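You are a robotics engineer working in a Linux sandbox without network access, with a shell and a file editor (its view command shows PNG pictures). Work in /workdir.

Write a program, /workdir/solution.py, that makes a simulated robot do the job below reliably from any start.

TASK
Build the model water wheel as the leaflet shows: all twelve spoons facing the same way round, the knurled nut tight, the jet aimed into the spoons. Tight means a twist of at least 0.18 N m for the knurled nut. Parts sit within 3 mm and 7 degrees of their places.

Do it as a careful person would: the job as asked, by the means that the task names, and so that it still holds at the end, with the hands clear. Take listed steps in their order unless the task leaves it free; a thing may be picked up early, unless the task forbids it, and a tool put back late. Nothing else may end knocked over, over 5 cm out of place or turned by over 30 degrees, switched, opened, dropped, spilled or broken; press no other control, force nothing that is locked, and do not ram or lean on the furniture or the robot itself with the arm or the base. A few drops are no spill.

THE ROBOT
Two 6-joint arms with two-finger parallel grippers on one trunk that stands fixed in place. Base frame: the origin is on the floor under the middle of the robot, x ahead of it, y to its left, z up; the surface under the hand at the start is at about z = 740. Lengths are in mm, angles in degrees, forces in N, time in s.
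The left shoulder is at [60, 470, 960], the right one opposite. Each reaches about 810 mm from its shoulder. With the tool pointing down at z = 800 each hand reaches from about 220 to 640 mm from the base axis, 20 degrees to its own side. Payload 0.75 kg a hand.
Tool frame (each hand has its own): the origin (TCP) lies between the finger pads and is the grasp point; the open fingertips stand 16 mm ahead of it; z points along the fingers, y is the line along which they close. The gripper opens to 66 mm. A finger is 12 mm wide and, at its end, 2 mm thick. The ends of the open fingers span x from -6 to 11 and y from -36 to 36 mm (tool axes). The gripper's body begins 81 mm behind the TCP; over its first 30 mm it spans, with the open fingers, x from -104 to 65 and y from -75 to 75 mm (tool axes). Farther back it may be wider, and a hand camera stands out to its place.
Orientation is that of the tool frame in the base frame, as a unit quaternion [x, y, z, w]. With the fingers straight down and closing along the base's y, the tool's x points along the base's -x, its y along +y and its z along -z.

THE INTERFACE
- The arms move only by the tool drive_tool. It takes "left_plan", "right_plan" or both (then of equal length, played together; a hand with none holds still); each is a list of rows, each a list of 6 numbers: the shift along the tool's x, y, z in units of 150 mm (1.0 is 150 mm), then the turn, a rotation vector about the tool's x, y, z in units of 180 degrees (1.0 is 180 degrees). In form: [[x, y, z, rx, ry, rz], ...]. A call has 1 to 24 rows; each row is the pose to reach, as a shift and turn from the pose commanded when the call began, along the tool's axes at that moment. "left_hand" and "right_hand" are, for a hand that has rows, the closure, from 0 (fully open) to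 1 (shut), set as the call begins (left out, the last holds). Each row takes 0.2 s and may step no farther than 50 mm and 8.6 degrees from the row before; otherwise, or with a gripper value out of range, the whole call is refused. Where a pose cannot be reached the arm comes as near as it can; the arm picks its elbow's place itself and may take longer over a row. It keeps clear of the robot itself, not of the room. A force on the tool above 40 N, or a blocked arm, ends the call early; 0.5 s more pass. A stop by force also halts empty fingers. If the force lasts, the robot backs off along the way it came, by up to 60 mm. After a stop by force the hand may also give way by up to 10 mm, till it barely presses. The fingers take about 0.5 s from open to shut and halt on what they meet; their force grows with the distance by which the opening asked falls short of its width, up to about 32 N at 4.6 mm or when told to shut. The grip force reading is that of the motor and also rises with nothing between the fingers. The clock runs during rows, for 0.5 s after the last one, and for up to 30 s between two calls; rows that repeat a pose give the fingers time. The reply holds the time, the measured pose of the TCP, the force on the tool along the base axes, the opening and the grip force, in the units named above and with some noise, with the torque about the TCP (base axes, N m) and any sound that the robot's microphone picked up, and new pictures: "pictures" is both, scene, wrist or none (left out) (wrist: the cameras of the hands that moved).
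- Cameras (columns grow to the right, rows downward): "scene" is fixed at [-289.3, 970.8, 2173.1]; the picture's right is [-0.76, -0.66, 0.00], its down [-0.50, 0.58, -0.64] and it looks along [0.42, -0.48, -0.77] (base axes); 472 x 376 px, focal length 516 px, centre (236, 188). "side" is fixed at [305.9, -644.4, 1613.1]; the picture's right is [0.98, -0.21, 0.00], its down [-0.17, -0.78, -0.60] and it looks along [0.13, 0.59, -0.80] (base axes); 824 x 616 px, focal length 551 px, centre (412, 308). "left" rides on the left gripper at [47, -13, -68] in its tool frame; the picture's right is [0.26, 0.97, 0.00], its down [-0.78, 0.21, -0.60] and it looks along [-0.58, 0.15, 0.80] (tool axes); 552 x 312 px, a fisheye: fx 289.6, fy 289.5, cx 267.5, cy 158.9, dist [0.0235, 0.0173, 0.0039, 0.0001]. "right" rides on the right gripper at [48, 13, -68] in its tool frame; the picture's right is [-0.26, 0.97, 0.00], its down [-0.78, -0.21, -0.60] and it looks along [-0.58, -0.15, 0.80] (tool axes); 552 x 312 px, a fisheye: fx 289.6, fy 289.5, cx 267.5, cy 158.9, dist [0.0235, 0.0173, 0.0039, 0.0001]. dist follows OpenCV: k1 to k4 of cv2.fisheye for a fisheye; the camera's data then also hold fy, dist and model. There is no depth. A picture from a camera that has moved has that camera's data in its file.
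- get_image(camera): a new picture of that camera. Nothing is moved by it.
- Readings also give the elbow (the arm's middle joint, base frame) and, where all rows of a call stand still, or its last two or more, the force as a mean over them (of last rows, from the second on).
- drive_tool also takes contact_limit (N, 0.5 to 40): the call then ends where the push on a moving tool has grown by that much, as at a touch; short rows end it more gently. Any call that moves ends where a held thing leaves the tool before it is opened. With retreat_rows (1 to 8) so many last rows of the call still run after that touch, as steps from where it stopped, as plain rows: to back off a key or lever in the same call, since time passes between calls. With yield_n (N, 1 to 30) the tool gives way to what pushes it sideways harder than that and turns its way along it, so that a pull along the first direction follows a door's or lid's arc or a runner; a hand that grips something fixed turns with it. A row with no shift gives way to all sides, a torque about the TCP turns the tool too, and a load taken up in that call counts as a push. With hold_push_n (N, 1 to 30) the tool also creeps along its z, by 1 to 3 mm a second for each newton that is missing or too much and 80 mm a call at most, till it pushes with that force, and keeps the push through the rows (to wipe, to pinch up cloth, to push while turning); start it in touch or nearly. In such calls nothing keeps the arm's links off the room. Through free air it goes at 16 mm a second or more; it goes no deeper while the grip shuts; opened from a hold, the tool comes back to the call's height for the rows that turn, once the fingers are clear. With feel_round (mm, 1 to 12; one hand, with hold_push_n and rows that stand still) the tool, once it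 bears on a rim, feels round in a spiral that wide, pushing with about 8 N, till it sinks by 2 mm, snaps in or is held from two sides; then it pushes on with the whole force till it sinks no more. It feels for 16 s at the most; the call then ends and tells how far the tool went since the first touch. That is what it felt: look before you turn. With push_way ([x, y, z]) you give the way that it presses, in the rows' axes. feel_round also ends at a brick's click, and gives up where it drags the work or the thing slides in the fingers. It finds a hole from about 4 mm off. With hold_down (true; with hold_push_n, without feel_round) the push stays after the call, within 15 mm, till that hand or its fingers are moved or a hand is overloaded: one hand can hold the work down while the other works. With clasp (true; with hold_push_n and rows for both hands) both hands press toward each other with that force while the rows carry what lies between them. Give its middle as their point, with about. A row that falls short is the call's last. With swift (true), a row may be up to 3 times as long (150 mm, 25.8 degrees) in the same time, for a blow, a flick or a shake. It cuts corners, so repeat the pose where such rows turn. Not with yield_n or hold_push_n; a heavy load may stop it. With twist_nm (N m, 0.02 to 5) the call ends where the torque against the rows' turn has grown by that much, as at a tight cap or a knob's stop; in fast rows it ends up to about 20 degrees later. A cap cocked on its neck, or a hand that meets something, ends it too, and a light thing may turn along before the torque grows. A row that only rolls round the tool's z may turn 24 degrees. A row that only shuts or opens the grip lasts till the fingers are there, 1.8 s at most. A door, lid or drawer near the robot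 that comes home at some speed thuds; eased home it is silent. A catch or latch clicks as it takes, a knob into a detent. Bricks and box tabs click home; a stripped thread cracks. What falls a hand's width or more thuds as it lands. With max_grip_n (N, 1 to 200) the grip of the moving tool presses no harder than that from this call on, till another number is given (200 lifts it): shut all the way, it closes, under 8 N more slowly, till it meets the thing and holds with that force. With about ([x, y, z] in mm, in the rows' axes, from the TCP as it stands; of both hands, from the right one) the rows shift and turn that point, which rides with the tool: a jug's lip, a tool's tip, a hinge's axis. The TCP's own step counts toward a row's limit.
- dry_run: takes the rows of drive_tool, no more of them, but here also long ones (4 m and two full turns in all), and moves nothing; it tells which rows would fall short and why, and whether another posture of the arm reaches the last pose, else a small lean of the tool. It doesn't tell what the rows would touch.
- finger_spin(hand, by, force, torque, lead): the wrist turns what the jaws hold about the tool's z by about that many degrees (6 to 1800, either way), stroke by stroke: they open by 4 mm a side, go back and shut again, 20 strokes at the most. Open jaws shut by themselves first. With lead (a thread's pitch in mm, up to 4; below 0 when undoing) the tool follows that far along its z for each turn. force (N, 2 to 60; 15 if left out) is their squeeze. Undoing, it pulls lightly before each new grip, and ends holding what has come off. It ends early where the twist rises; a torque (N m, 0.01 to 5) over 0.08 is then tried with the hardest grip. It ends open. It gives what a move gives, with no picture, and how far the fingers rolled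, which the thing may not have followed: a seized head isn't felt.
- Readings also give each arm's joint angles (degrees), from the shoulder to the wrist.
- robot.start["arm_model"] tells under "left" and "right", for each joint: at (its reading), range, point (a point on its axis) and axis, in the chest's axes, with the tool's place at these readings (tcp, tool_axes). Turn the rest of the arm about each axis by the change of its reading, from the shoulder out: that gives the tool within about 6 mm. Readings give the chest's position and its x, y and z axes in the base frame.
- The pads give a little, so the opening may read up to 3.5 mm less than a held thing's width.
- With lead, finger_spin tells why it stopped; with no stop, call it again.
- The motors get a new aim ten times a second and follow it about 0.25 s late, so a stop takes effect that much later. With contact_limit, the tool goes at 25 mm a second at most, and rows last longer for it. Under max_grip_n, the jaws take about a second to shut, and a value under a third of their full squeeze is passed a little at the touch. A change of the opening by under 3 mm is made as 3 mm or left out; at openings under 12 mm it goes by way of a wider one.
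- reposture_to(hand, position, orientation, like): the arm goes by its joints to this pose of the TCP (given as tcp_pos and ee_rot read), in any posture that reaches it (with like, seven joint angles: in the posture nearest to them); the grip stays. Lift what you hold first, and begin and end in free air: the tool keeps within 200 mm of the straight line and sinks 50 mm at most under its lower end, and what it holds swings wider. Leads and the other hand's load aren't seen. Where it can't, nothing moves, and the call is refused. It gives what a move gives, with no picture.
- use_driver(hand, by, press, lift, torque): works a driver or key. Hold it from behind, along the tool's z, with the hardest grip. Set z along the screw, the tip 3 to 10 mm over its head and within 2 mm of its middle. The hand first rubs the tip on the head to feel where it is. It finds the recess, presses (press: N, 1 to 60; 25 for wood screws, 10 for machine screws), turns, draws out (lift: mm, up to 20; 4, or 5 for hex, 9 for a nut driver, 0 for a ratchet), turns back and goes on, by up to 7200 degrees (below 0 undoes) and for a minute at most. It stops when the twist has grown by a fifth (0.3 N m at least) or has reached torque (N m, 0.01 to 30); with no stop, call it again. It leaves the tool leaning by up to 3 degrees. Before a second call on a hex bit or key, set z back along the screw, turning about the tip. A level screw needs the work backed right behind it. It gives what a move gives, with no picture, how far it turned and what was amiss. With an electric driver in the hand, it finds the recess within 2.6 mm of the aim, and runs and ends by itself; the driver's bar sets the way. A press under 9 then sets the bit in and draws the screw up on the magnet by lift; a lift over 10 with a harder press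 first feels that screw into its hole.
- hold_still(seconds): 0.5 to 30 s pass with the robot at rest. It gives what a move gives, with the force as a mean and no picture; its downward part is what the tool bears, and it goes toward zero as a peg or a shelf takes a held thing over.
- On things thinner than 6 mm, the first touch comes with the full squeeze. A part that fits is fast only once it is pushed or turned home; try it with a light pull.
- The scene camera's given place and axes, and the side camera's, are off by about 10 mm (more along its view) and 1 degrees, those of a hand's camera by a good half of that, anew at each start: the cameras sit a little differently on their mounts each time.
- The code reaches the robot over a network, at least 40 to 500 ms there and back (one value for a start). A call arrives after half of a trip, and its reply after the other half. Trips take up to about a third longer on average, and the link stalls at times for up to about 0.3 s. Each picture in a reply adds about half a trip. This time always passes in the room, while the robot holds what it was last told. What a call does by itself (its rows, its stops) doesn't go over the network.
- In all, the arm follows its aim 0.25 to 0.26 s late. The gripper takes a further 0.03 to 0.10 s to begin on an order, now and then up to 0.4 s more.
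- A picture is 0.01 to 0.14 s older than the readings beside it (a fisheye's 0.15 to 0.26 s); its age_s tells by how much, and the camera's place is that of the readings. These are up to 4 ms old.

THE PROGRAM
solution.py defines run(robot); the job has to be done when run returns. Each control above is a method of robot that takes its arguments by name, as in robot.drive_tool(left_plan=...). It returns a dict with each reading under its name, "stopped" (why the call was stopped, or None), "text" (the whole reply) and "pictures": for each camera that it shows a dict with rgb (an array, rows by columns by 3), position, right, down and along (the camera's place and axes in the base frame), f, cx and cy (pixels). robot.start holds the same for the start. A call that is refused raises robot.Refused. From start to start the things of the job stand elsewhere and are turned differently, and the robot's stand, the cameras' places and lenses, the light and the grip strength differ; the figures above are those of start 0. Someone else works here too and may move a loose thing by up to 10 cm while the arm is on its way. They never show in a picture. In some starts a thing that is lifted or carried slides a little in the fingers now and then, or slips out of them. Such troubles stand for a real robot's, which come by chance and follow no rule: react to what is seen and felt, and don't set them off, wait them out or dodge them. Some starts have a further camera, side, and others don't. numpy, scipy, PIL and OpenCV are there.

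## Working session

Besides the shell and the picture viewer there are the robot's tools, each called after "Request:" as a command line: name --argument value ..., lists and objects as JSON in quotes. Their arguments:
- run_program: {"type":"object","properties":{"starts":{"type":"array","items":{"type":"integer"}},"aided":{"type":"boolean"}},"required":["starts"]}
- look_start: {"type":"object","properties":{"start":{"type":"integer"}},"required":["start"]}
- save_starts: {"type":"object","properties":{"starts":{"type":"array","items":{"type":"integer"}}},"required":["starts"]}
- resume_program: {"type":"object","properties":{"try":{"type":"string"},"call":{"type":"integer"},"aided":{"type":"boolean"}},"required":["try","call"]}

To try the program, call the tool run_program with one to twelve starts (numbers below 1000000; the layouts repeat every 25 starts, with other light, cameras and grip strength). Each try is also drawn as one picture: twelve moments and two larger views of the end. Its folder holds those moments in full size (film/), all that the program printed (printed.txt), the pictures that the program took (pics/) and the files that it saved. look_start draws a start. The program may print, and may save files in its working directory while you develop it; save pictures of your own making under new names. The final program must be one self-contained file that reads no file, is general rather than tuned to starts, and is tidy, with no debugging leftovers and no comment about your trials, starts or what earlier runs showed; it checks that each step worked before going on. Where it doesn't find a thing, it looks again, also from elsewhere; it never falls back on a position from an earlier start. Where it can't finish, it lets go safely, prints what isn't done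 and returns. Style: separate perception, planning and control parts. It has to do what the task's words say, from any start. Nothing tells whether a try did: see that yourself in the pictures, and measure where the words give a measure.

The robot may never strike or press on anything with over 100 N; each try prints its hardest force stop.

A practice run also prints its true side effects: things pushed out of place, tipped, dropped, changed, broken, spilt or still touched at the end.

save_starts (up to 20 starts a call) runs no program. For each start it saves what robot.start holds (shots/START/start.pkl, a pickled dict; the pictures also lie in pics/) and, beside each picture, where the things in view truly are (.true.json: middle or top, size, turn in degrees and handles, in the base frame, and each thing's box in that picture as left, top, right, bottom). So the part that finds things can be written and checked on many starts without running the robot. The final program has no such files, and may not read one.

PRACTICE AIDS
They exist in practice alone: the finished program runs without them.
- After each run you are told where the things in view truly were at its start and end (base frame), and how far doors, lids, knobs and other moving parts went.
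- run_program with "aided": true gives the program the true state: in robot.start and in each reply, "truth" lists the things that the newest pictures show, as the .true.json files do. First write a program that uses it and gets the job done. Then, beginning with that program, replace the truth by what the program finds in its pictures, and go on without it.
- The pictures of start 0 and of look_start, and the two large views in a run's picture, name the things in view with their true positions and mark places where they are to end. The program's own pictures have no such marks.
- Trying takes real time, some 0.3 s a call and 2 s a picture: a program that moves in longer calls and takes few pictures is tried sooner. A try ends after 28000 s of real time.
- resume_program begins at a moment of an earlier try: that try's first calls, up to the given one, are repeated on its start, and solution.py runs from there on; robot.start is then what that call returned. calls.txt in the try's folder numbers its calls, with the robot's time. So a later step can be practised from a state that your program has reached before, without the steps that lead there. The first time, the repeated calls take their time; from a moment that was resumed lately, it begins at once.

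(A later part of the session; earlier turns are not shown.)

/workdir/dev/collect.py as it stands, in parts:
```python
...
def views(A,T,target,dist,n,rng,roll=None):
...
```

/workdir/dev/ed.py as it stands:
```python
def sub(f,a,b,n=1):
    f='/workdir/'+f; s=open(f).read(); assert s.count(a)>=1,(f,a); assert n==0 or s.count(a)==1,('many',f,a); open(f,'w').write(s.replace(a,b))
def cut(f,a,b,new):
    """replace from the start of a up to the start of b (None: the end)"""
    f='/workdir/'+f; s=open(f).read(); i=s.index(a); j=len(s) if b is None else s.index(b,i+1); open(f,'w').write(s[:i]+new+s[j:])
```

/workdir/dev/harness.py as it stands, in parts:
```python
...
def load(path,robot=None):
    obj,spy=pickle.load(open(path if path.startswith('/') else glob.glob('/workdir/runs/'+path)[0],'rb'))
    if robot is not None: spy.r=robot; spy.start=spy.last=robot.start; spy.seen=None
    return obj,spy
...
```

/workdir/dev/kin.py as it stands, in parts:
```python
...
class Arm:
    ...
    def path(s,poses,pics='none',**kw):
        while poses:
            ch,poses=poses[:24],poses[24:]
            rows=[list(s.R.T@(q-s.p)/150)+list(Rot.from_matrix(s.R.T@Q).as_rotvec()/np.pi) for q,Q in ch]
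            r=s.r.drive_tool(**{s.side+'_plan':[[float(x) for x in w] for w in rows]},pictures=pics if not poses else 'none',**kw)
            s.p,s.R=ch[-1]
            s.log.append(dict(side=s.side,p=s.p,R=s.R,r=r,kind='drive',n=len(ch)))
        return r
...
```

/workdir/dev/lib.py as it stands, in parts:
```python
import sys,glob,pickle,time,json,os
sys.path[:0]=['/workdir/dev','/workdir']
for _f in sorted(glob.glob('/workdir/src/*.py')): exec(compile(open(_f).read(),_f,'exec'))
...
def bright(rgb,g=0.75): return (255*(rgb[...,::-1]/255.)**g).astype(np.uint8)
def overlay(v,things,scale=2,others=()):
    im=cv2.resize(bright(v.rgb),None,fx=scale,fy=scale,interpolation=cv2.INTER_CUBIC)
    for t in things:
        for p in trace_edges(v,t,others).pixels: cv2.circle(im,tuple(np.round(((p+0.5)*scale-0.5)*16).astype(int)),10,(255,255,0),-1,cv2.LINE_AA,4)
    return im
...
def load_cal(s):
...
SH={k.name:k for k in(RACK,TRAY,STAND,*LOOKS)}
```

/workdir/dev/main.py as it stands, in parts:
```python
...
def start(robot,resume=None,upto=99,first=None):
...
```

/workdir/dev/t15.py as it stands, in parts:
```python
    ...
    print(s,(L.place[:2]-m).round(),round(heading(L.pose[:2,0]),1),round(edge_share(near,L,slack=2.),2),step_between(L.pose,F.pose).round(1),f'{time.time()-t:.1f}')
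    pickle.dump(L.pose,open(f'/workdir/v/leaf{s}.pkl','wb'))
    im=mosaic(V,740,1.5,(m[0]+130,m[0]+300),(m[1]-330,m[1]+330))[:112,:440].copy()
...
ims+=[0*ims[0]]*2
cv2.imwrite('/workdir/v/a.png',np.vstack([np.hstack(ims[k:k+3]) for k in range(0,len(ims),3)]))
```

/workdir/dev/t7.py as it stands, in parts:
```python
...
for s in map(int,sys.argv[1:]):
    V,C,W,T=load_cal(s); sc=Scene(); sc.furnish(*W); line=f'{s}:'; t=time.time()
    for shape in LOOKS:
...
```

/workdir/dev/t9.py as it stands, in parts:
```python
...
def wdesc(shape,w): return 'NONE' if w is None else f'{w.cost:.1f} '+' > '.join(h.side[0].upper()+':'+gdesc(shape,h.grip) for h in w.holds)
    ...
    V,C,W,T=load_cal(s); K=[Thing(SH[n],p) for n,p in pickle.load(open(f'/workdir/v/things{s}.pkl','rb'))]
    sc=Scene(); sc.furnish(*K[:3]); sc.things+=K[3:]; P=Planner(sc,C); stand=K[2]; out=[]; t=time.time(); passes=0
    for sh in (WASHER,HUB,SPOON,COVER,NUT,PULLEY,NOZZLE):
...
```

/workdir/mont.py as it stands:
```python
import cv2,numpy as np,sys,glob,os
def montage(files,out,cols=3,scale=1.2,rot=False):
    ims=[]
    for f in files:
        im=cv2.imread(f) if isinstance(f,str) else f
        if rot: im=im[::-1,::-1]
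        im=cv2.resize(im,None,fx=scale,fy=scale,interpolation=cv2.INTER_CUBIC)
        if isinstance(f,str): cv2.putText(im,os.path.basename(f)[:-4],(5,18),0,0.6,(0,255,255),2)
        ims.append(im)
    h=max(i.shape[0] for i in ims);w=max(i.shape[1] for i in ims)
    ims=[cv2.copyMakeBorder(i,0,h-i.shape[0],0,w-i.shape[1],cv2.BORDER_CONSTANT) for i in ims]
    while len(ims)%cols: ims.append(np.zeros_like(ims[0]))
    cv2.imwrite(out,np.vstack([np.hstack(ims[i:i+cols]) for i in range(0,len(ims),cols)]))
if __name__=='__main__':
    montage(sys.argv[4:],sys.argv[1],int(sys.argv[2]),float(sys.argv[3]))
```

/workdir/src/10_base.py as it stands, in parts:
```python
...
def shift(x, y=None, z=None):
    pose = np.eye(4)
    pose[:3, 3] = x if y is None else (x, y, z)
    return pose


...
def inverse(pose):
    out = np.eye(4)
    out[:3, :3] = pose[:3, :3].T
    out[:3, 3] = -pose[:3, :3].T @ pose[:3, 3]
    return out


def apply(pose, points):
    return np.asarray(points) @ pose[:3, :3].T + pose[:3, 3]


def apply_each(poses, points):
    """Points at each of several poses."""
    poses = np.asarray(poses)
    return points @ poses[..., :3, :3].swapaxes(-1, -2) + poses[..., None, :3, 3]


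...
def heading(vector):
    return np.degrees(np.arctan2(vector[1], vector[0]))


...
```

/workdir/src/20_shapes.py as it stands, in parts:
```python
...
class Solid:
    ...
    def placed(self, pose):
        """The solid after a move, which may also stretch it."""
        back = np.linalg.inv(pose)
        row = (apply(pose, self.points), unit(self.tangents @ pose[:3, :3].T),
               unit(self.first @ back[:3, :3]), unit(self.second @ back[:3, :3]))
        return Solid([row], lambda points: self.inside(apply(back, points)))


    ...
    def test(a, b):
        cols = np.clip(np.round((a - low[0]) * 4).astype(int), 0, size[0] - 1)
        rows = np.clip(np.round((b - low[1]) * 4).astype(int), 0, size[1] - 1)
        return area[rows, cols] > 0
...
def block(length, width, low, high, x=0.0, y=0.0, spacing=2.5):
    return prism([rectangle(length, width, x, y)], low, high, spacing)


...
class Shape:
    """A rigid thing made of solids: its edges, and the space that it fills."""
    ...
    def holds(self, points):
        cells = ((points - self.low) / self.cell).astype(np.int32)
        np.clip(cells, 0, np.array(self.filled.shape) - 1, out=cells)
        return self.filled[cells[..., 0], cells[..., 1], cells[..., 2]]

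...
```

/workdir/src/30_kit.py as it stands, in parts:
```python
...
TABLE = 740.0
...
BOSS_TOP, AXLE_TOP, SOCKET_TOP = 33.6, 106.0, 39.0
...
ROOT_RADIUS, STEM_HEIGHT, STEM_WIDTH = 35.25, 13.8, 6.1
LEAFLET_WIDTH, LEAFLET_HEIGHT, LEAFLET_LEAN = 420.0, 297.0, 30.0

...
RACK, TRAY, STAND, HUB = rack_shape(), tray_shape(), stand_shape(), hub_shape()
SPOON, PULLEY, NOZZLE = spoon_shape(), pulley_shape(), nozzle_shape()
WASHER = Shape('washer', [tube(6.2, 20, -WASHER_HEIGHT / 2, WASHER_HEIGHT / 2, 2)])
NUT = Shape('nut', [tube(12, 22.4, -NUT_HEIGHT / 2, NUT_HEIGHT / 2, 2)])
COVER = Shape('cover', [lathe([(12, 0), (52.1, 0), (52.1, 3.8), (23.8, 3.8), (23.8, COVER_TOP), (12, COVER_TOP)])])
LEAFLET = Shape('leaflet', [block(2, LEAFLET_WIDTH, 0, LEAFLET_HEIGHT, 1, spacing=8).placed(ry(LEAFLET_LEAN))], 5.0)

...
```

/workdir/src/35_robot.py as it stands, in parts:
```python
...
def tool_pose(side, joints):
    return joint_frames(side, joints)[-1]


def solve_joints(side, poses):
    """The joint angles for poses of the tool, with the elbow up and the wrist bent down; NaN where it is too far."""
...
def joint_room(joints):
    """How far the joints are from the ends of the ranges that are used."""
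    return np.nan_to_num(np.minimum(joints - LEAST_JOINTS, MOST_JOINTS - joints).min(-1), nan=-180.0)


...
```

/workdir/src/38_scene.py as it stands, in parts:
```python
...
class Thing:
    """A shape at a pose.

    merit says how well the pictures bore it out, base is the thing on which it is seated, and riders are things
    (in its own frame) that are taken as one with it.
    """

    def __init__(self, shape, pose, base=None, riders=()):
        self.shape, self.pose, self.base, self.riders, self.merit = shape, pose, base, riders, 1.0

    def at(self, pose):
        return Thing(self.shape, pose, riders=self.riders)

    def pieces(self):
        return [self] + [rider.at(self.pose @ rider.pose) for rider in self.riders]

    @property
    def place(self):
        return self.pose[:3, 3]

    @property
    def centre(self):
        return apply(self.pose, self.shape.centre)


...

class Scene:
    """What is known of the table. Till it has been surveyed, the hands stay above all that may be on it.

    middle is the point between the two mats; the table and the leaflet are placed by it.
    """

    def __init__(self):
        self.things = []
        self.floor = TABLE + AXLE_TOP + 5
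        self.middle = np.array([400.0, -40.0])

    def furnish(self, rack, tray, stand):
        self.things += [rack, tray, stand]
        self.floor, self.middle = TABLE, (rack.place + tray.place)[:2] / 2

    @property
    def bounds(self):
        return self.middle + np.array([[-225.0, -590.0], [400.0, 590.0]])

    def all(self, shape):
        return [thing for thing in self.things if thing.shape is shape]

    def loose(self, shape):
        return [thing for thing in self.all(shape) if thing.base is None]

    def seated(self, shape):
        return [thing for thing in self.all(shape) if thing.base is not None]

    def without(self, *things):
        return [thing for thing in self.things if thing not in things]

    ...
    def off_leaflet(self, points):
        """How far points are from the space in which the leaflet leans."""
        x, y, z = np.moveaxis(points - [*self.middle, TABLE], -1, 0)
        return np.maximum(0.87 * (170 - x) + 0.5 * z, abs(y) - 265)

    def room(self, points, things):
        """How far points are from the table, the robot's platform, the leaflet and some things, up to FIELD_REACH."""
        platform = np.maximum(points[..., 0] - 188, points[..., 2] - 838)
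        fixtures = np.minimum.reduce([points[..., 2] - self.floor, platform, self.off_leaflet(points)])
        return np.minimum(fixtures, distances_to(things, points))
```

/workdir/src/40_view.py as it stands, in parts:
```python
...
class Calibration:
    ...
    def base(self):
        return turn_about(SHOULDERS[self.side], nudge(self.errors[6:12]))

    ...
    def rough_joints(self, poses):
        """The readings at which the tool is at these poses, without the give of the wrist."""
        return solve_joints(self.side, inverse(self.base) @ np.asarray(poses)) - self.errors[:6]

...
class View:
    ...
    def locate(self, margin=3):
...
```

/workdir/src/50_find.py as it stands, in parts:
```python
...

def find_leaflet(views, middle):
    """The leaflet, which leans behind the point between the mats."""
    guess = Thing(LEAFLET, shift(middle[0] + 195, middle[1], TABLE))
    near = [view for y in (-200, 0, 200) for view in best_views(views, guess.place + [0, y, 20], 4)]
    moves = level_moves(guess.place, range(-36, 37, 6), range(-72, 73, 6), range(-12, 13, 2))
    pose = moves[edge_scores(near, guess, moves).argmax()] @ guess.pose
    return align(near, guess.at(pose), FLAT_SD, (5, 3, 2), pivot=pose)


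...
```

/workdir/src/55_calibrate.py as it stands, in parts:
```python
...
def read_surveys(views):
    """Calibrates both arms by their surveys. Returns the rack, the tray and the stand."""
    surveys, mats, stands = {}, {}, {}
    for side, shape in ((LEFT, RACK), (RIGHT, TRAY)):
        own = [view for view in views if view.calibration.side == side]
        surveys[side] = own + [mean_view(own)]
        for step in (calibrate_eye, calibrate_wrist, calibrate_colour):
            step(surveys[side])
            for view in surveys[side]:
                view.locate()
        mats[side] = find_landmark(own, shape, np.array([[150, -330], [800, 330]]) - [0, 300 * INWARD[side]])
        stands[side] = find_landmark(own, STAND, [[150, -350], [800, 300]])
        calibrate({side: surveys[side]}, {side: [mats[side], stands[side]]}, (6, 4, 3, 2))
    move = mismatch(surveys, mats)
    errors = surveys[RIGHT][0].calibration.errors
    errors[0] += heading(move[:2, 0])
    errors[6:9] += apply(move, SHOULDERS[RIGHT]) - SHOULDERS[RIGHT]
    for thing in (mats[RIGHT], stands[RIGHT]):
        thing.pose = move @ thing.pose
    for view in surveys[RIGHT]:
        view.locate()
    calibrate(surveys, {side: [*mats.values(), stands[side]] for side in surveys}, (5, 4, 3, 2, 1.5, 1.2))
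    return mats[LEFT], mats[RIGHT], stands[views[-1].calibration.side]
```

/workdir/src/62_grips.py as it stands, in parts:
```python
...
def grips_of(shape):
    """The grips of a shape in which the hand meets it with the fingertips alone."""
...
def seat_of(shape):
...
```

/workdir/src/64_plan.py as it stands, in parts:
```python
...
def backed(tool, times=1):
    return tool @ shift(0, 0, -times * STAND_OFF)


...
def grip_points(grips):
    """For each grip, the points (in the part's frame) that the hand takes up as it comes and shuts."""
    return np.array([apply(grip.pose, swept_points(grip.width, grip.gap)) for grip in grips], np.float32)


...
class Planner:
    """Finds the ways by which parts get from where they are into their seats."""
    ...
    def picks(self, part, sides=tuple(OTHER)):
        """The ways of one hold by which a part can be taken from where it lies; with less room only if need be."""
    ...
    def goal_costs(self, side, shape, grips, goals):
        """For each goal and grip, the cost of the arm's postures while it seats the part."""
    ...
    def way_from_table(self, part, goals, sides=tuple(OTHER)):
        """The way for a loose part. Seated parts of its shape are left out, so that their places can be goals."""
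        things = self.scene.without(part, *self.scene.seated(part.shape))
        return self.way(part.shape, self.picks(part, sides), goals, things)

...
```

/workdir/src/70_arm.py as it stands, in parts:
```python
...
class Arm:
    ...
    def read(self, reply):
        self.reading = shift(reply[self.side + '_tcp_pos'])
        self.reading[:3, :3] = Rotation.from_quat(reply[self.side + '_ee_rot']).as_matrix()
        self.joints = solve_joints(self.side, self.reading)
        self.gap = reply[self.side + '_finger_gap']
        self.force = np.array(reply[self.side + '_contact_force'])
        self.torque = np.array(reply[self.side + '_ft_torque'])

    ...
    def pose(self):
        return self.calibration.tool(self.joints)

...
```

```bash
cd /workdir; export OMP_NUM_THREADS=1 OPENBLAS_NUM_THREADS=1; python3 - <<'E'
import sys; sys.path[:0]=['/workdir/dev']
from ed import *
sub('src/30_kit.py','''LEAFLET = Shape('leaflet', [block(2, LEAFLET_WIDTH, 0, LEAFLET_HEIGHT, 1, spacing=8).placed(ry(LEAFLET_LEAN))], 5.0)''',
'''LEAFLET = Shape('leaflet', [block(2, LEAFLET_WIDTH, 0, 297, 1, spacing=8).placed(LEAFLET_FACE)], 5.0)''')
sub('src/30_kit.py','''LEAFLET_WIDTH, LEAFLET_HEIGHT, LEAFLET_LEAN = 420.0, 297.0, 30.0''','''LEAFLET_WIDTH, LEAFLET_FACE = 420.0, shift(0, 0, 4) @ ry(29.5)''')
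cut('src/38_scene.py','class Scene:','    @property\n    def bounds','''class Scene:
    """What is known of the table. Till it has been surveyed, the hands stay above all that may be on it.

    middle is the point between the two mats, and leaflet is the pose of the leaflet's foot.
    """

    def __init__(self):
        self.things = []
        self.floor = TABLE + AXLE_TOP + 5
        self.middle, self.leaflet = np.array([400.0, -40.0]), shift(575, -40, TABLE)

    def furnish(self, rack, tray, stand, leaflet):
        self.things += [rack, tray, stand]
        self.floor, self.middle, self.leaflet = TABLE, (rack.place + tray.place)[:2] / 2, leaflet.pose

''')
cut('src/38_scene.py','        x, y, z = np.moveaxis(points - [*self.middle','\n    def room','''        local = apply(inverse(self.leaflet @ LEAFLET_FACE), points)
        return np.maximum(-local[..., 0], abs(local[..., 1]) - LEAFLET_WIDTH / 2) - 6
''')
sub('src/50_find.py','''def find_leaflet(views, middle):
    """The leaflet, which leans behind the point between the mats."""
    guess = Thing(LEAFLET, shift(middle[0] + 195, middle[1], TABLE))''','''def find_leaflet(views, rack, tray):
    """The leaflet, which leans behind the gap between the mats."""
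    guess = Thing(LEAFLET, shift(195, 0, 0) @ shift((rack.place + tray.place) / 2))''')
sub('src/55_calibrate.py','Returns the rack, the tray and the stand.','Returns the rack, the tray, the stand and the leaflet.')
sub('src/55_calibrate.py','return mats[LEFT], mats[RIGHT], stands[views[-1].calibration.side]','return *mats.values(), stands[views[-1].calibration.side], find_leaflet(views, *mats.values())')
sub('dev/t9.py','sc.furnish(*K[:3])','sc.furnish(*K[:3],load_leaf(s))')
sub('dev/t7.py','sc.furnish(*W)','sc.furnish(*W,load_leaf(s))')
open('dev/lib.py','a').write('''def load_leaf(s): return Thing(LEAFLET,pickle.load(open(f'/workdir/v/leaf{s}.pkl','rb')))
def load_scene(s):
    V,C,W,T=load_cal(s); K=[Thing(SH[n],p) for n,p in pickle.load(open(f'/workdir/v/things{s}.pkl','rb'))]
    sc=Scene(); sc.furnish(*K[:3],load_leaf(s)); sc.things+=K[3:]; return V,C,sc,Planner(sc,C)
''')
from lib import *
for s in range(25):
    V,C,W,T=load_cal(s); pickle.dump(find_leaflet(V,W[0],W[1]).pose,open(f'/workdir/v/leaf{s}.pkl','wb'))
E
cat > dev/t16.py <<'E'
from lib import *
from t9 import wdesc
for s in map(int,sys.argv[1:]):
    V,C,sc,P=load_scene(s); out=[]
    for sh in (WASHER,HUB,SPOON,COVER,NUT,PULLEY,NOZZLE):
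        seat=seat_of(sh); base=sc.all(seat.base)[0]; goals=base.pose@seat.poses
        for part in sc.loose(sh):
            if sh is not SPOON:
                w=P.way_from_table(part,goals); out.append(f'{sh.name[:3]} '+wdesc(sh,w)+('' if P.picks(part) else ' nopick'))
            part.pose=goals[len(sc.seated(sh))]; part.base=base
    print(s,'; '.join(out),flush=True)
E
python3 dev/t16.py $(seq 0 24)
```

```text
0 was 8.1 R:w40l30; hub 3.4 R:w24l30; cov 2.5 R:w48l30; nut 2.9 R:w45l30; pul 3.6 R:w54l45; noz 16.7 R:w25l60 > L:w18l180 > R:w25l40
1 was 5.3 R:w40l15; hub 2.9 R:w24l30; cov 2.0 R:w48l30; nut 2.6 R:w45l30; pul 3.2 R:w54l30; noz NONE
2 was 3.3 R:w40l15; hub 2.3 R:w24l15; cov 1.0 R:w48l15; nut 0.9 R:w45l30; pul 1.9 R:w54l30; noz 1.7 R:w25l20
3 was 3.4 R:w40l15; hub 2.6 R:w24l15; cov 1.4 R:w48l15; nut 1.7 R:w45l15; pul 3.9 R:w54l30; noz 2.5 R:w25l20
4 was 1.9 R:w40l0; hub 1.6 R:w24l0; cov 0.7 R:w48l15; nut 1.4 R:w45l0; pul 2.8 R:w54l15; noz 0.6 R:w25l0
5 was 3.4 R:w40l15; hub 2.4 R:w24l15; cov 1.1 R:w48l15; nut 1.6 R:w45l15; pul 2.3 R:w54l15; noz 2.8 R:w25l20
6 was 7.6 R:w40l30; hub 3.3 R:w24l30; cov 2.1 R:w48l30; nut 3.1 R:w45l30; pul 5.0 R:w54l30; noz 5.2 R:w25l40
7 was 4.4 R:w40l30; hub 2.3 R:w24l15; cov 1.0 R:w48l15; nut 1.2 R:w45l15; pul 2.9 R:w54l30; noz 1.3 R:w25l20
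8 was 2.5 R:w40l0; hub 1.9 R:w24l15; cov 0.6 R:w48l15; nut 1.5 R:w45l15; pul 3.9 R:w54l30; noz 0.7 R:w25l20
9 was 5.1 R:w40l30; hub 2.0 R:w24l15; cov 0.7 R:w48l15; nut 1.4 R:w45l0; pul 3.5 R:w54l30; noz 7.4 R:w18l120 > L:w25l0
10 was 2.2 R:w40l0; hub 2.0 R:w24l15; cov 0.7 R:w48l15; nut 1.3 R:w45l15; pul 5.6 R:w54l30
11 was 6.4 R:w40l30; hub 3.4 R:w24l30; cov 2.6 R:w48l30; nut 3.1 R:w45l30; pul 3.6 R:w54l30; noz 6.4 R:w25l40
12 was 3.3 R:w40l15; hub 2.4 R:w24l15; cov 1.2 R:w48l15; nut 1.7 R:w45l15; pul 3.0 R:w54l30; noz 7.6 R:w18l100 > L:w25l0
13 was 7.3 R:w40l30; hub 3.3 R:w24l30; cov 2.4 R:w48l30; nut 3.0 R:w45l30; pul 3.1 R:w54l30; noz 7.8 R:w18l120 > L:w25l0
14 was 4.5 R:w40l30; hub 2.5 R:w24l15; cov 1.2 R:w48l15; nut 1.8 R:w45l15; pul 5.6 R:w54l30; noz 2.0 R:w25l20
15 was 3.3 R:w40l15; hub 2.3 R:w24l15; cov 1.1 R:w48l15; nut 1.7 R:w45l15; pul 6.3 R:w54l45; noz 1.6 R:w25l20
16 was 2.8 R:w40l0; hub 2.1 R:w24l15; cov 0.9 R:w48l15; nut 0.9 R:w45l30; pul 2.1 R:w54l15; noz NONE
17 was 4.0 R:w40l15; hub 2.8 R:w24l30; cov 1.9 R:w48l30; nut 2.2 R:w45l30; pul 3.9 R:w54l30; noz 2.8 R:w25l40
18 was 6.1 R:w40l30; hub 3.1 R:w24l30; cov 2.1 R:w48l30; nut 1.3 R:w45l30; pul 6.2 R:w54l45; noz 3.6 R:w25l40
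19 was 4.5 R:w40l15; hub 2.8 R:w24l30; cov 1.8 R:w48l15; nut 2.3 R:w45l30; pul 2.8 R:w54l30; noz 1.9 R:w25l20
20 was 3.9 R:w40l15; hub 2.8 R:w24l30; cov 1.5 R:w48l15; nut 1.0 R:w45l30; pul 4.1 R:w54l30; noz 13.8 R:w25l20 > L:w18l180 > R:w25l40
21 was 2.6 R:w40l15; hub 2.2 R:w24l15; cov 0.9 R:w48l15; nut 0.9 R:w45l15; pul 4.9 R:w54l30; noz 13.4 R:w25l20 > L:w18l180 > R:w25l20
22 was 3.0 R:w40l15; hub 2.3 R:w24l15; cov 1.0 R:w48l15; nut 1.6 R:w45l15; pul 4.7 R:w54l30; noz NONE
23 was 2.7 R:w40l15; hub 2.2 R:w24l15; cov 0.9 R:w48l15; nut 1.6 R:w45l15; pul 2.0 R:w54l15; noz 0.5 R:w25l0
24 was 3.5 R:w40l15; hub 2.5 R:w24l15; cov 1.3 R:w48l15; nut 2.0 R:w45l15; pul 3.4 R:w54l30; noz 9.4 R:w18l80 > L:w25l0
```

```bash
cd /workdir; export OMP_NUM_THREADS=1 OPENBLAS_NUM_THREADS=1; cat > dev/t17.py <<'E'
from lib import *
def nd(g):
    z=g.pose[:3,2]; y=g.pose[:3,1]; return f"w{g.width:.0f} z{z.round(1)} cam{g.pose[:3,0].round(1)}"
for s in map(int,sys.argv[1:]):
    V,C,sc,P=load_scene(s)
    for sh in (WASHER,HUB,SPOON,COVER,NUT,PULLEY):
        seat=seat_of(sh); base=sc.all(seat.base)[0]; goals=base.pose@seat.poses
        for part in sc.loose(sh): part.pose=goals[len(sc.seated(sh))]; part.base=base
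    n=sc.loose(NOZZLE)[0]; goal=sc.all(STAND)[0].pose@seat_of(NOZZLE).poses
    print(s,'nozzle yaw',round(heading(n.pose[:2,0])),'goal',goal[0,:3,3].round(),round(heading(goal[0,:2,0])))
    print(' picks',[(w.holds[0].side[0],round(w.cost,1),nd(w.holds[0].grip)) for w in P.picks(n)[:5]])
    G=grips_of(NOZZLE)
    for side in C:
        for g in G:
            if g.pose[2,2]<-0.2:
                t=goal[0]@g.pose; q=C[side].rough_joints(np.array([t,shift(0,0,32)@t,backed(t)]))
                if joint_room(q).min()>-15: print('  ',side[0],nd(g),joint_room(q).round(),q[0].round(),'cost',P.goal_costs(side,NOZZLE,[g],goal).round(1),'room',sc.room(apply_each(goal,grip_points([g])),sc.without(n)).min().round(1))
E
python3 dev/t17.py 1 16 22 20 | cut -c1-330
```

```text
1 nozzle yaw 80 goal [ 613. -127.  779.] 90
 picks [('r', np.float64(0.1), 'w25 z[ 0. -0. -1.] cam[1. 0. 0.]'), ('r', np.float64(0.1), 'w25 z[ 0. -0. -1.] cam[-1. -0.  0.]'), ('r', np.float64(0.4), 'w25 z[-0.3 -0.  -0.9] cam[ 0.9 -0.  -0.3]'), ('r', np.float64(0.4), 'w25 z[-0.3 -0.  -0.9] cam[-0.9 -0.   0.3]'), ('r', np.float64(0.4), 'w25 z[ 0.3 -0.  -0.9] cam[0.9 0.  0.3
   r w25 z[ 0.6 -0.  -0.8] cam[0.8 0.  0.6] [1. 4. 5.] [20. 65. 39. 43. 66. 92.] cost [[inf]] room 8.0
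   r w25 z[ 0.6 -0.  -0.8] cam[-0.8 -0.  -0.6] [0. 3. 5.] [ 20.  66.  37.  42.  66. -87.] cost [[inf]] room 8.0
   r w25 z[ 0.9 -0.  -0.5] cam[0.5 0.  0.9] [-1.  3.  3.] [16. 67. 47. 68. 65. 71.] cost [[inf]] room -2.6
   r w25 z[ 0.9 -0.  -0.5] cam[-0.5 -0.  -0.9] [-1.  3.  3.] [  16.   67.   46.   68.   65. -108.] cost [[inf]] room 8.2
16 nozzle yaw 144 goal [571.  14. 779.] -179
 picks [('r', np.float64(2.0), 'w18 z[0.  0.9 0.5] cam[-0.  -0.5  0.9]'), ('r', np.float64(2.1), 'w18 z[0.  0.9 0.5] cam[ 0.   0.5 -0.9]'), ('r', np.float64(2.3), 'w18 z[0.  0.6 0.8] cam[ 0.   0.8 -0.6]'), ('r', np.float64(2.3), 'w18 z[0.  0.6 0.8] cam[-0.  -0.8  0.6]'), ('r', np.float64(2.5), 'w18 z[0.  1.  0.2] cam[-0.  -0.2  
   l w25 z[-0.9 -0.  -0.5] cam[ 0.5 -0.  -0.9] [2. 6. 7.] [ -54.   64.   52.   75.   48. -102.] cost [[inf]] room -2.0
   l w25 z[-0.9 -0.  -0.5] cam[-0.5 -0.   0.9] [2. 5. 7.] [-55.  64.  53.  76.  48.  76.] cost [[inf]] room -9.0
   l w25 z[-0.6 -0.  -0.8] cam[ 0.8 -0.  -0.6] [-2.  1.  5.] [-51.  68.  34.  39.  57. -68.] cost [[inf]] room 4.3
   l w25 z[-0.6 -0.  -0.8] cam[-0.8 -0.   0.6] [-1.  2.  6.] [-51.  67.  37.  40.  55. 110.] cost [[inf]] room -0.6
   r w25 z[-0.9 -0.  -0.5] cam[ 0.5 -0.  -0.9] [-5. -1.  2.] [ 56.  71.  38. -65.  48.  91.] cost [[inf]] room -2.0
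   r w25 z[-0.9 -0.  -0.5] cam[-0.5 -0.   0.9] [-5. -1.  2.] [ 56.  71.  39. -66.  48. -87.] cost [[inf]] room -9.0
22 nozzle yaw 0 goal [628. -21. 779.] -180
 picks [('r', np.float64(0.1), 'w25 z[ 0. -0. -1.] cam[-1. -0.  0.]'), ('r', np.float64(0.4), 'w25 z[-0.3 -0.  -0.9] cam[-0.9 -0.   0.3]'), ('r', np.float64(1.7), 'w25 z[-0.6 -0.  -0.8] cam[-0.8 -0.   0.6]')]
   r w25 z[-0.9 -0.  -0.5] cam[ 0.5 -0.  -0.9] [-7. -3.  1.] [ 49.  73.  33. -63.  47.  85.] cost [[inf]] room -2.0
   r w25 z[-0.9 -0.  -0.5] cam[-0.5 -0.   0.9] [-7. -3.  1.] [ 49.  73.  34. -64.  47. -93.] cost [[inf]] room -9.0
20 nozzle yaw -164 goal [371. 106. 779.] -93
 picks [('r', np.float64(0.1), 'w25 z[ 0. -0. -1.] cam[1. 0. 0.]'), ('r', np.float64(0.4), 'w25 z[ 0.3 -0.  -0.9] cam[0.9 0.  0.3]'), ('r', np.float64(1.4), 'w25 z[ 0.6 -0.  -0.8] cam[0.8 0.  0.6]'), ('r', np.float64(2.3), 'w25 z[ 0. -0. -1.] cam[-1. -0.  0.]')]
   l w25 z[ 0. -0. -1.] cam[1. 0. 0.] [30. 34. 33.] [ -50.   36.   87.    2.   57. -134.] cost [[0.2]] room 10.0
   l w25 z[ 0. -0. -1.] cam[-1. -0.  0.] [29. 33. 32.] [-50.  37.  86.   2.  57.  45.] cost [[0.2]] room 10.0
   l w25 z[ 0.3 -0.  -0.9] cam[0.9 0.  0.3] [25. 29. 28.] [ -43.   30.  101.  -23.   38. -109.] cost [[0.3]] room 8.6
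   l w25 z[ 0.3 -0.  -0.9] cam[-0.9 -0.  -0.3] [25. 30. 29.] [-44.  30. 100. -22.  38.  69.] cost [[0.3]] room 8.6
   l w25 z[ 0.6 -0.  -0.8] cam[0.8 0.  0.6] [22. 24. 24.] [-36.  30. 111. -67.  35. -63.] cost [[0.8]] room 8.0
   l w25 z[ 0.6 -0.  -0.8] cam[-0.8 -0.  -0.6] [22. 24. 24.] [-37.  30. 111. -66.  35. 115.] cost [[0.7]] room 8.0
   l w25 z[ 0.9 -0.  -0.5] cam[0.5 0.  0.9] [29. 32. 33.] [-30.  37. 116. -96.  51. -30.] cost [[1.2]] room -4.2
   l w25 z[ 0.9 -0.  -0.5] cam[-0.5 -0.  -0.9] [24. 30. 25.] [-31.  36. 115. -96.  51. 149.] cost [[1.3]] room 8.2
   l w25 z[-0.6 -0.  -0.8] cam[ 0.8 -0.  -0.6] [ 3.  6. -1.] [ -59.   63.   44.   24.  106. -143.] cost [[inf]] room 4.3
   l w25 z[-0.6 -0.  -0.8] cam[-0.8 -0.   0.6] [ 1.  4. -5.] [-59.  65.  41.  24. 108.  37.] cost [[inf]] room -0.6
   l w25 z[-0.3 -0.  -0.9] cam[ 0.9 -0.  -0.3] [19. 22. 20.] [ -55.   47.   69.   15.   80. -143.] cost [[0.6]] room 8.6
   l w25 z[-0.3 -0.  -0.9] cam[-0.9 -0.   0.3] [18. 21. 19.] [-56.  48.  67.  14.  81.  36.] cost [[0.7]] room 8.6
   r w25 z[-0.9 -0.  -0.5] cam[ 0.5 -0.  -0.9] [15. 16. 18.] [  52.   51.   80.  102.   29. -121.] cost [[1.9]] room -2.0
   r w25 z[-0.9 -0.  -0.5] cam[-0.5 -0.   0.9] [14. 16. 18.] [ 52.  52.  80. 104.  29.  57.] cost [[2.]] room -9.0
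   r w25 z[-0.6 -0.  -0.8] cam[ 0.8 -0.  -0.6] [14. 17. 19.] [ 55.  52.  66.  40.  32. -59.] cost [[1.]] room 4.3
   r w25 z[-0.6 -0.  -0.8] cam[-0.8 -0.   0.6] [15. 18. 18.] [ 55.  51.  68.  42.  31. 119.] cost [[1.]] room -0.6
   r w25 z[-0.3 -0.  -0.9] cam[ 0.9 -0.  -0.3] [2. 3. 7.] [ 58.  64.  34.  12.  64. -31.] cost [[inf]] room 8.6
   r w25 z[-0.3 -0.  -0.9] cam[-0.9 -0.   0.3] [4. 6. 9.] [ 58.  62.  39.  12.  61. 148.] cost [[3.]] room 8.6
```

```bash
cd /workdir; python3 - <<'E'
import pickle,numpy as np
s=pickle.load(open('shots/16/start.pkl','rb'))
for j in s['arm_model']['right']['joints'] if 'joints' in s['arm_model']['right'] else s['arm_model']['right']: print(j)
print(s['right_joint angles'],s['right_tcp_pos'])
import sys; sys.path[:0]=['dev']
from lib import *
p=shift(s['right_tcp_pos']); p[:3,:3]=Rotation.from_quat(s['right_ee_rot']).as_matrix(); print(solve_joints('right',p))
E
```

```text
at
range
point
axis
slides
tcp
tool_axes
[51.6, 15.4, 0.0, 71.7, 0.0, 93.5, 51.6] [329.5, -129.3, 1049.0]
[51.66 15.25 71.86 -0.01 93.46 51.66]
```

```bash
cd /workdir; python3 - <<'E'
import pickle,numpy as np
s=pickle.load(open('shots/16/start.pkl','rb'))
print(s['arm_model']['right']['range'],s['arm_model']['left']['range'])
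E
grep -n "LIM\|range" dev/kin.py | head
```

```text
[[-175.0, 175.0], [-104.0, 70.0], [0.0, 0.0], [2.0, 178.0], [-175.0, 175.0], [-105.0, 126.0], [-175.0, 175.0]] [[-175.0, 175.0], [-104.0, 70.0], [0.0, 0.0], [2.0, 178.0], [-175.0, 175.0], [-105.0, 126.0], [-175.0, 175.0]]
61:        poses=[(s.p+(p-s.p)*(i+1)/n, s.R@Rot.from_rotvec(rv*(i+1)/n).as_matrix()) for i in range(n)]
66:            poses=[fk(s.side,q0+(q1-q0)*i/n) for i in range(n+1)]
```

```bash
cd /workdir; export OMP_NUM_THREADS=1 OPENBLAS_NUM_THREADS=1; ls runs/022_start2/pics | sed -n '40,44p'; cat > dev/rf.py <<'E'
from main import *
def restore(run,v):
    if v.rgb is None:
        v.rgb=np.ascontiguousarray(cv2.imread(f'/workdir/runs/{run}/pics/{v.n:03d}_{v.calibration.side}.png')[...,::-1]); v.locate()
    return v
def refits(run,test=lambda n,tag,thing:True):
    f=open(f'/workdir/runs/{run}/refits.pkl','rb')
    while True:
        try: n,tag,views,thing,sd,others,pivot,fd=pickle.load(f)
        except EOFError: return
        if test(n,tag,thing): yield n,tag,[restore(run,v) for v in views],thing,sd,others,pivot,fd
import importlib.util
def raw(name,file):
    import ast
    t=ast.parse(open(glob.glob(f'/workdir/src/{file}*')[0]).read()); d=[x for x in t.body if getattr(x,'name','')==name]
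    exec(compile(ast.Module(d,[]),name,'exec'),vars(lib)); return getattr(lib,name)
refit=raw('refit','58')
E
cat > dev/t18.py <<'E'
from rf import *
for run in sys.argv[1:]:
    line=''
    for n,tag,views,thing,sd,others,pivot,fd in refits(run,lambda n,tag,t:t.shape is SPOON and tag in('loose','held','pass_over')):
        if tag=='loose' and len(views)==2: line+=f'\n{n} up{fd.pose[2,1]:+.1f}:'
        tw=refit(views,fd.at(fd.pose@rx(180)),sd,[o for o in others if o is not thing],pivot=pivot)
        line+=f' {tag[0]}{(fd.merit-tw.merit)*100:+.0f}'
    print(run,line)
E
python3 dev/t18.py 022_start2 022_start4 022_start6 022_start18 | cut -c1-150
```

```text
029_right.png
032_right.json
032_right.png
033_right.json
033_right.png[ WARN:0@0.328] global loadsave.cpp:275 findDecoder imread_('/workdir/runs/022_start2/pics/105_left.png'): can't open/read file: check file path/integrity
Traceback (most recent call last):
  File "/workdir/dev/t18.py", line 4, in <module>
    for n,tag,views,thing,sd,others,pivot,fd in refits(run,lambda n,tag,t:t.shape is SPOON and tag in('loose','held','pass_over')):
                                                ~~~~~~^^^^^^^^^^^^^^^^^^^^^^^^^^^^^^^^^^^^^^^^^^^^^^^^^^^^^^^^^^^^^^^^^^^^^^^^^^^^
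  File "/workdir/dev/rf.py", line 11, in refits
    if test(n,tag,thing): yield n,tag,[restore(run,v) for v in views],thing,sd,others,pivot,fd
                                       ~~~~~~~^^^^^^^
  File "/workdir/dev/rf.py", line 4, in restore
    v.rgb=np.ascontiguousarray(cv2.imread(f'/workdir/runs/{run}/pics/{v.n:03d}_{v.calibration.side}.png')[...,::-1]); v.locate()
                               ~~~~~~~~~~~~~~~~~~~~~~~~~~~~~~~~~~~~~~~~~~~~~~~~~~~~~~~~~~~~~~~~~~~~~~~~~~^^^^^^^^^^
TypeError: 'NoneType' object is not subscriptable
```

```bash
cd /workdir; ls runs/022_start2/pics/*.png | wc -l; ls runs/022_start2/pics/*.png | tail -n 5;  ls runs/022_start2/pics/ | grep png | sed -n '40,70p' | tr '\n' ' '; du -sh runs/022_start2; df -h /workdir | tail -n1
```

```text
234
runs/022_start2/pics/738_left.png
runs/022_start2/pics/739_left.png
runs/022_start2/pics/750_left.png
runs/022_start2/pics/752_left.png
runs/022_start2/pics/754_left.png
063_left.png 067_right.png 068_right.png 069_right.png 071_right.png 075_right.png 079_right.png 082_right.png 083_right.png 098_right.png 101_right.png 102_right.png 103_right.png 105_right.png 107_right.png 114_right.png 115_right.png 116_right.png 130_right.png 135_left.png 136_left.png 138_left.png 139_left.png 143_left.png 149_left.png 152_left.png 153_left.png 162_left.png 164_left.png 165_left.png 168_left.png 63M	runs/022_start2
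/dev/vda        252G  4.3G   77G   6% /
```

```bash
cd /workdir; export OMP_NUM_THREADS=1 OPENBLAS_NUM_THREADS=1; head -c 300 runs/022_start2/pics/135_left.json; python3 - <<'E'
import sys; sys.path[:0]=['/workdir/dev']
from ed import *
cut('dev/rf.py','def restore','def refits','''@cache
def index(run,side):
    fs=sorted(glob.glob(f'/workdir/runs/{run}/pics/*_{side}.json'),key=lambda f:int(f.split('/')[-1].split('_')[0])); J=[json.load(open(f)) for f in fs]
    return fs,np.array([[*j['position'],*np.multiply(j['along'],100)] for j in J])
def restore(run,v):
    if v.rgb is None:
        fs,P=index(run,v.calibration.side); c=tool_pose(v.calibration.side,v.joints)@v.calibration.mount
        d=np.linalg.norm(P-np.r_[c[:3,3],100*c[:3,2]],axis=1); N=np.array([int(f.split('/')[-1].split('_')[0]) for f in fs])
        k=np.argmin(d+0.003*abs(N-1.09*v.n)); v.file=fs[k][:-4]+'png'
        v.rgb=np.ascontiguousarray(cv2.imread(v.file)[...,::-1]); v.locate()
    return v
''')
E
python3 dev/t18.py 022_start2 022_start4 022_start6 022_start18 | cut -c1-150
```

```text
{"position": [460.3, 16.8, 957.4], "right": [-0.9998, -0.0201, 0.0013], "down": [-0.02, 0.9913, -0.1303], "along": [0.0013, -0.1302, -0.9915], "f": 289.6, "cx": 267.5, "cy": 158.9, "fy": 289.5, "dist": [0.0235, 0.0173, 0.0039, 0.0001], "model": "fisheye", "age_s": 0.202}022_start2 
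106 up+0.0: l+14 l+13 h+8 h+16 h+11
129 up-0.0: l+16 l+18 h+7 h+6 h+8
149 up-0.0: l+16 l+17 h+4 h+8 h+5
190 up-0.0: l+15 l+18 h+10 h+11 h+12 h+12 h+14 h+11
225 up-0.0: l+24 l+22 h+7 h+9 h+5
266 up-0.0: l+17 l+18 h+11 h+14 h+13
289 up-1.0: l+3 l+2 h+0 h+0 p+22 h+13 h+23 h+24 h+25 h+19
324 up+0.0: l+8 l+3 h+10 h+6 p+26 h+3 h+2 h+2
361 up-1.0: l+4 l+2 h+0 h-2 p+24 h+8 h+11 h+10
394 up-1.0: l+2 l-5 h-5 h-1 p+27 h+5 h+2 h+3
444 up+1.0: l+5 l+1 h-5 h-4 p-11 h-7 h-8 h-5
475 up-0.0: l-13
498 up+0.0: l-2
505 up-0.0: l+10 l+13 h+22 h+21 p-2 h-5 h-3 p+11 h+6 h+7 h+7
557 up-0.6: l+5 l+10 l+7 l+5
588 up-0.6: l+7 l+6 h-2 h+1 h+3 h+3 p+1 h-1 h+2 p-26 h-15 h-13 h+15 h+20 h+16 p-1 h-3 h+2 p+16 h+8 h+3 h+3 h+4 h+8 h+6
022_start4 
106 up-0.1: l+13 l+12 h+12 h+9 h+6
126 up-0.0: l+23 l+21 h+5 h+10 h+9
169 up+0.0: l+9 l+14 h+7 h+12 h+10
188 up+0.0: l+16 l+17 h+10 h+10 h+8
230 up+0.0: l+16 l+16 h+10 h+9 h+10
250 up+1.0: l+5 l+3 h-9 h-5 p-15 h-11 h+12 h+13 h+15 p+1 h-9 h-15 p+15 h+16 h+8 h+9 h+11 h+12
319 up+1.0: l-4 l-1 h+4
340 up+1.0: l-2 l-1 h-1 h-2 h+11 h+3 p-6 h-9 h-2 h-2 h+10 h+9 h+8 p-1 h-5 h+1 p+7 h+24 h+32 h+24
417 up-1.0: l+2 l+3 h-3 h-0 p+18 h+18 h+22 h+19 h+19 h+12 h+13
467 up-1.0: l+3 l+6
477 up-1.0: l-2 l+1 h-0 h-3 p+18 h+21 h+16 h+12
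513 up-1.0: l-3 l-1 h-3 h-4 p+26 h+18 h+11 h+21
568 up-1.0: l+6 l+3 h+2 h+4 p+24 h+6 h+6 h+8 h+8 h+10 h+10 h+11 h+10 h+11 h+10 h+7 h+10 h+8 h+7 h+7 h+9 h+6 h+8 h+6 h+8 h+8 h+5 h+7 h+10 h+10 h+6 h+10
022_start6 
146 up+0.0: l+20 l+19 h+3 h+2 h+1
169 up-0.0: l+17 l+13 h-1 h+1 h+1
190 up-0.0: l+17 l+16 h-3 h-0 h-0
209 up-0.0: l+18 l+16 h-2 h+1 h+1
245 up-0.0: l+16 l+14 h+1 h+1 h-0
265 up-0.0: l+22 l+18 h-1 h+1 h+2
298 up-0.0: l+13 l+10 h-0 h-2 h-1
319 up-1.0: l+3 l+3 h+2 h-2 p-17 h-0 h+1 h+1
355 up-1.0: l+4 l+5 h-0 h-2 h+5 h+5 p+6 h+1 h-0 h+1
421 up-1.0: l+0 l+1 h-2 h-8 h-3 h-4 p-1 h+1 h-0 h-0
462 up-1.0: l+2 l+1 h-1 h-7 p+2 h+0 h+1 h+0
499 up+1.0: l+7 l+6 h+10 h+11 p-9 h+1 h-1 p+10 h-1 h-0 h+0
022_start18 
104 up-0.0: l+12 l+16 h+6 h+9 h+5
125 up-0.0: l+14 l+10 h+6 h+7 h+6
144 up+0.0: l+15 l+13 h+9 h+9 h+10
185 up+0.0: l+16 l+15 h+9 h+10 h+11
206 up+1.0: l-1 l-1 h+3 h+2 p-42 h+2 h+5 p-36 h+1 h+3 p-40 h+5 h+2 p-37 h+4 h+1 p-39 h+3 h+1 p-40 h+3 h+2 p-34 h+4 h+5 p-34 h+1 h+1 p-36 h-8 h+8 h+8 h
321 up-0.0: l+14 l+12 h+6 h+10 h+9
341 up-1.0: l-0 l+2 h-1 h-1 p+20 h+5 h+2 h+4
394 up+0.0: l+19 l+14 h+5 h+10 h+9
413 up+1.0: l-1 l-1 h+0 h-2 p-11 h-4 h-2 h-7
449 up+0.0: l-15
472 up+0.0: l-51
478 up-0.0: l+12 l+15 h+1 h-3 p+18 h+0 h+6 h+3
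532 up-1.0: l-0 l-1 h+3 h-1 p+14 h+4 h+3 h+5
583 up-1.0: l+1 l+1 h-1 h-3 p+18 h+6 h+2 h+2 h+4 h+3 h-1 h+1 h+2 h-1 h+2 h+6 h+1 h+5 l+7 l+8 l+6 l+8
```

```bash
cd /workdir; export OMP_NUM_THREADS=1 OPENBLAS_NUM_THREADS=1; cat > dev/t19.py <<'E'
from rf import *
ims=[]
for n,tag,views,thing,sd,others,pivot,fd in refits('022_start6',lambda n,tag,t:(n==554 and tag=='base') or tag=='pass_over'):
    if tag=='base': ims+=[cv2.resize(bright(v.rgb),(552,312)) for v in views[:3]]
    else: im=cv2.resize(overlay(views[0],[fd],2),(552,312),interpolation=cv2.INTER_AREA); cv2.putText(im,f'{n} {fd.merit:.2f}',(3,14),0,.5,(0,0,255),1); ims.append(im)
ims+=[0*ims[0]]*(-len(ims)%3)
cv2.imwrite('/workdir/v/a.png',np.vstack([np.hstack(ims[k:k+3]) for k in range(0,len(ims),3)]))
E
python3 dev/t19.py
```

```text
(no output)
```

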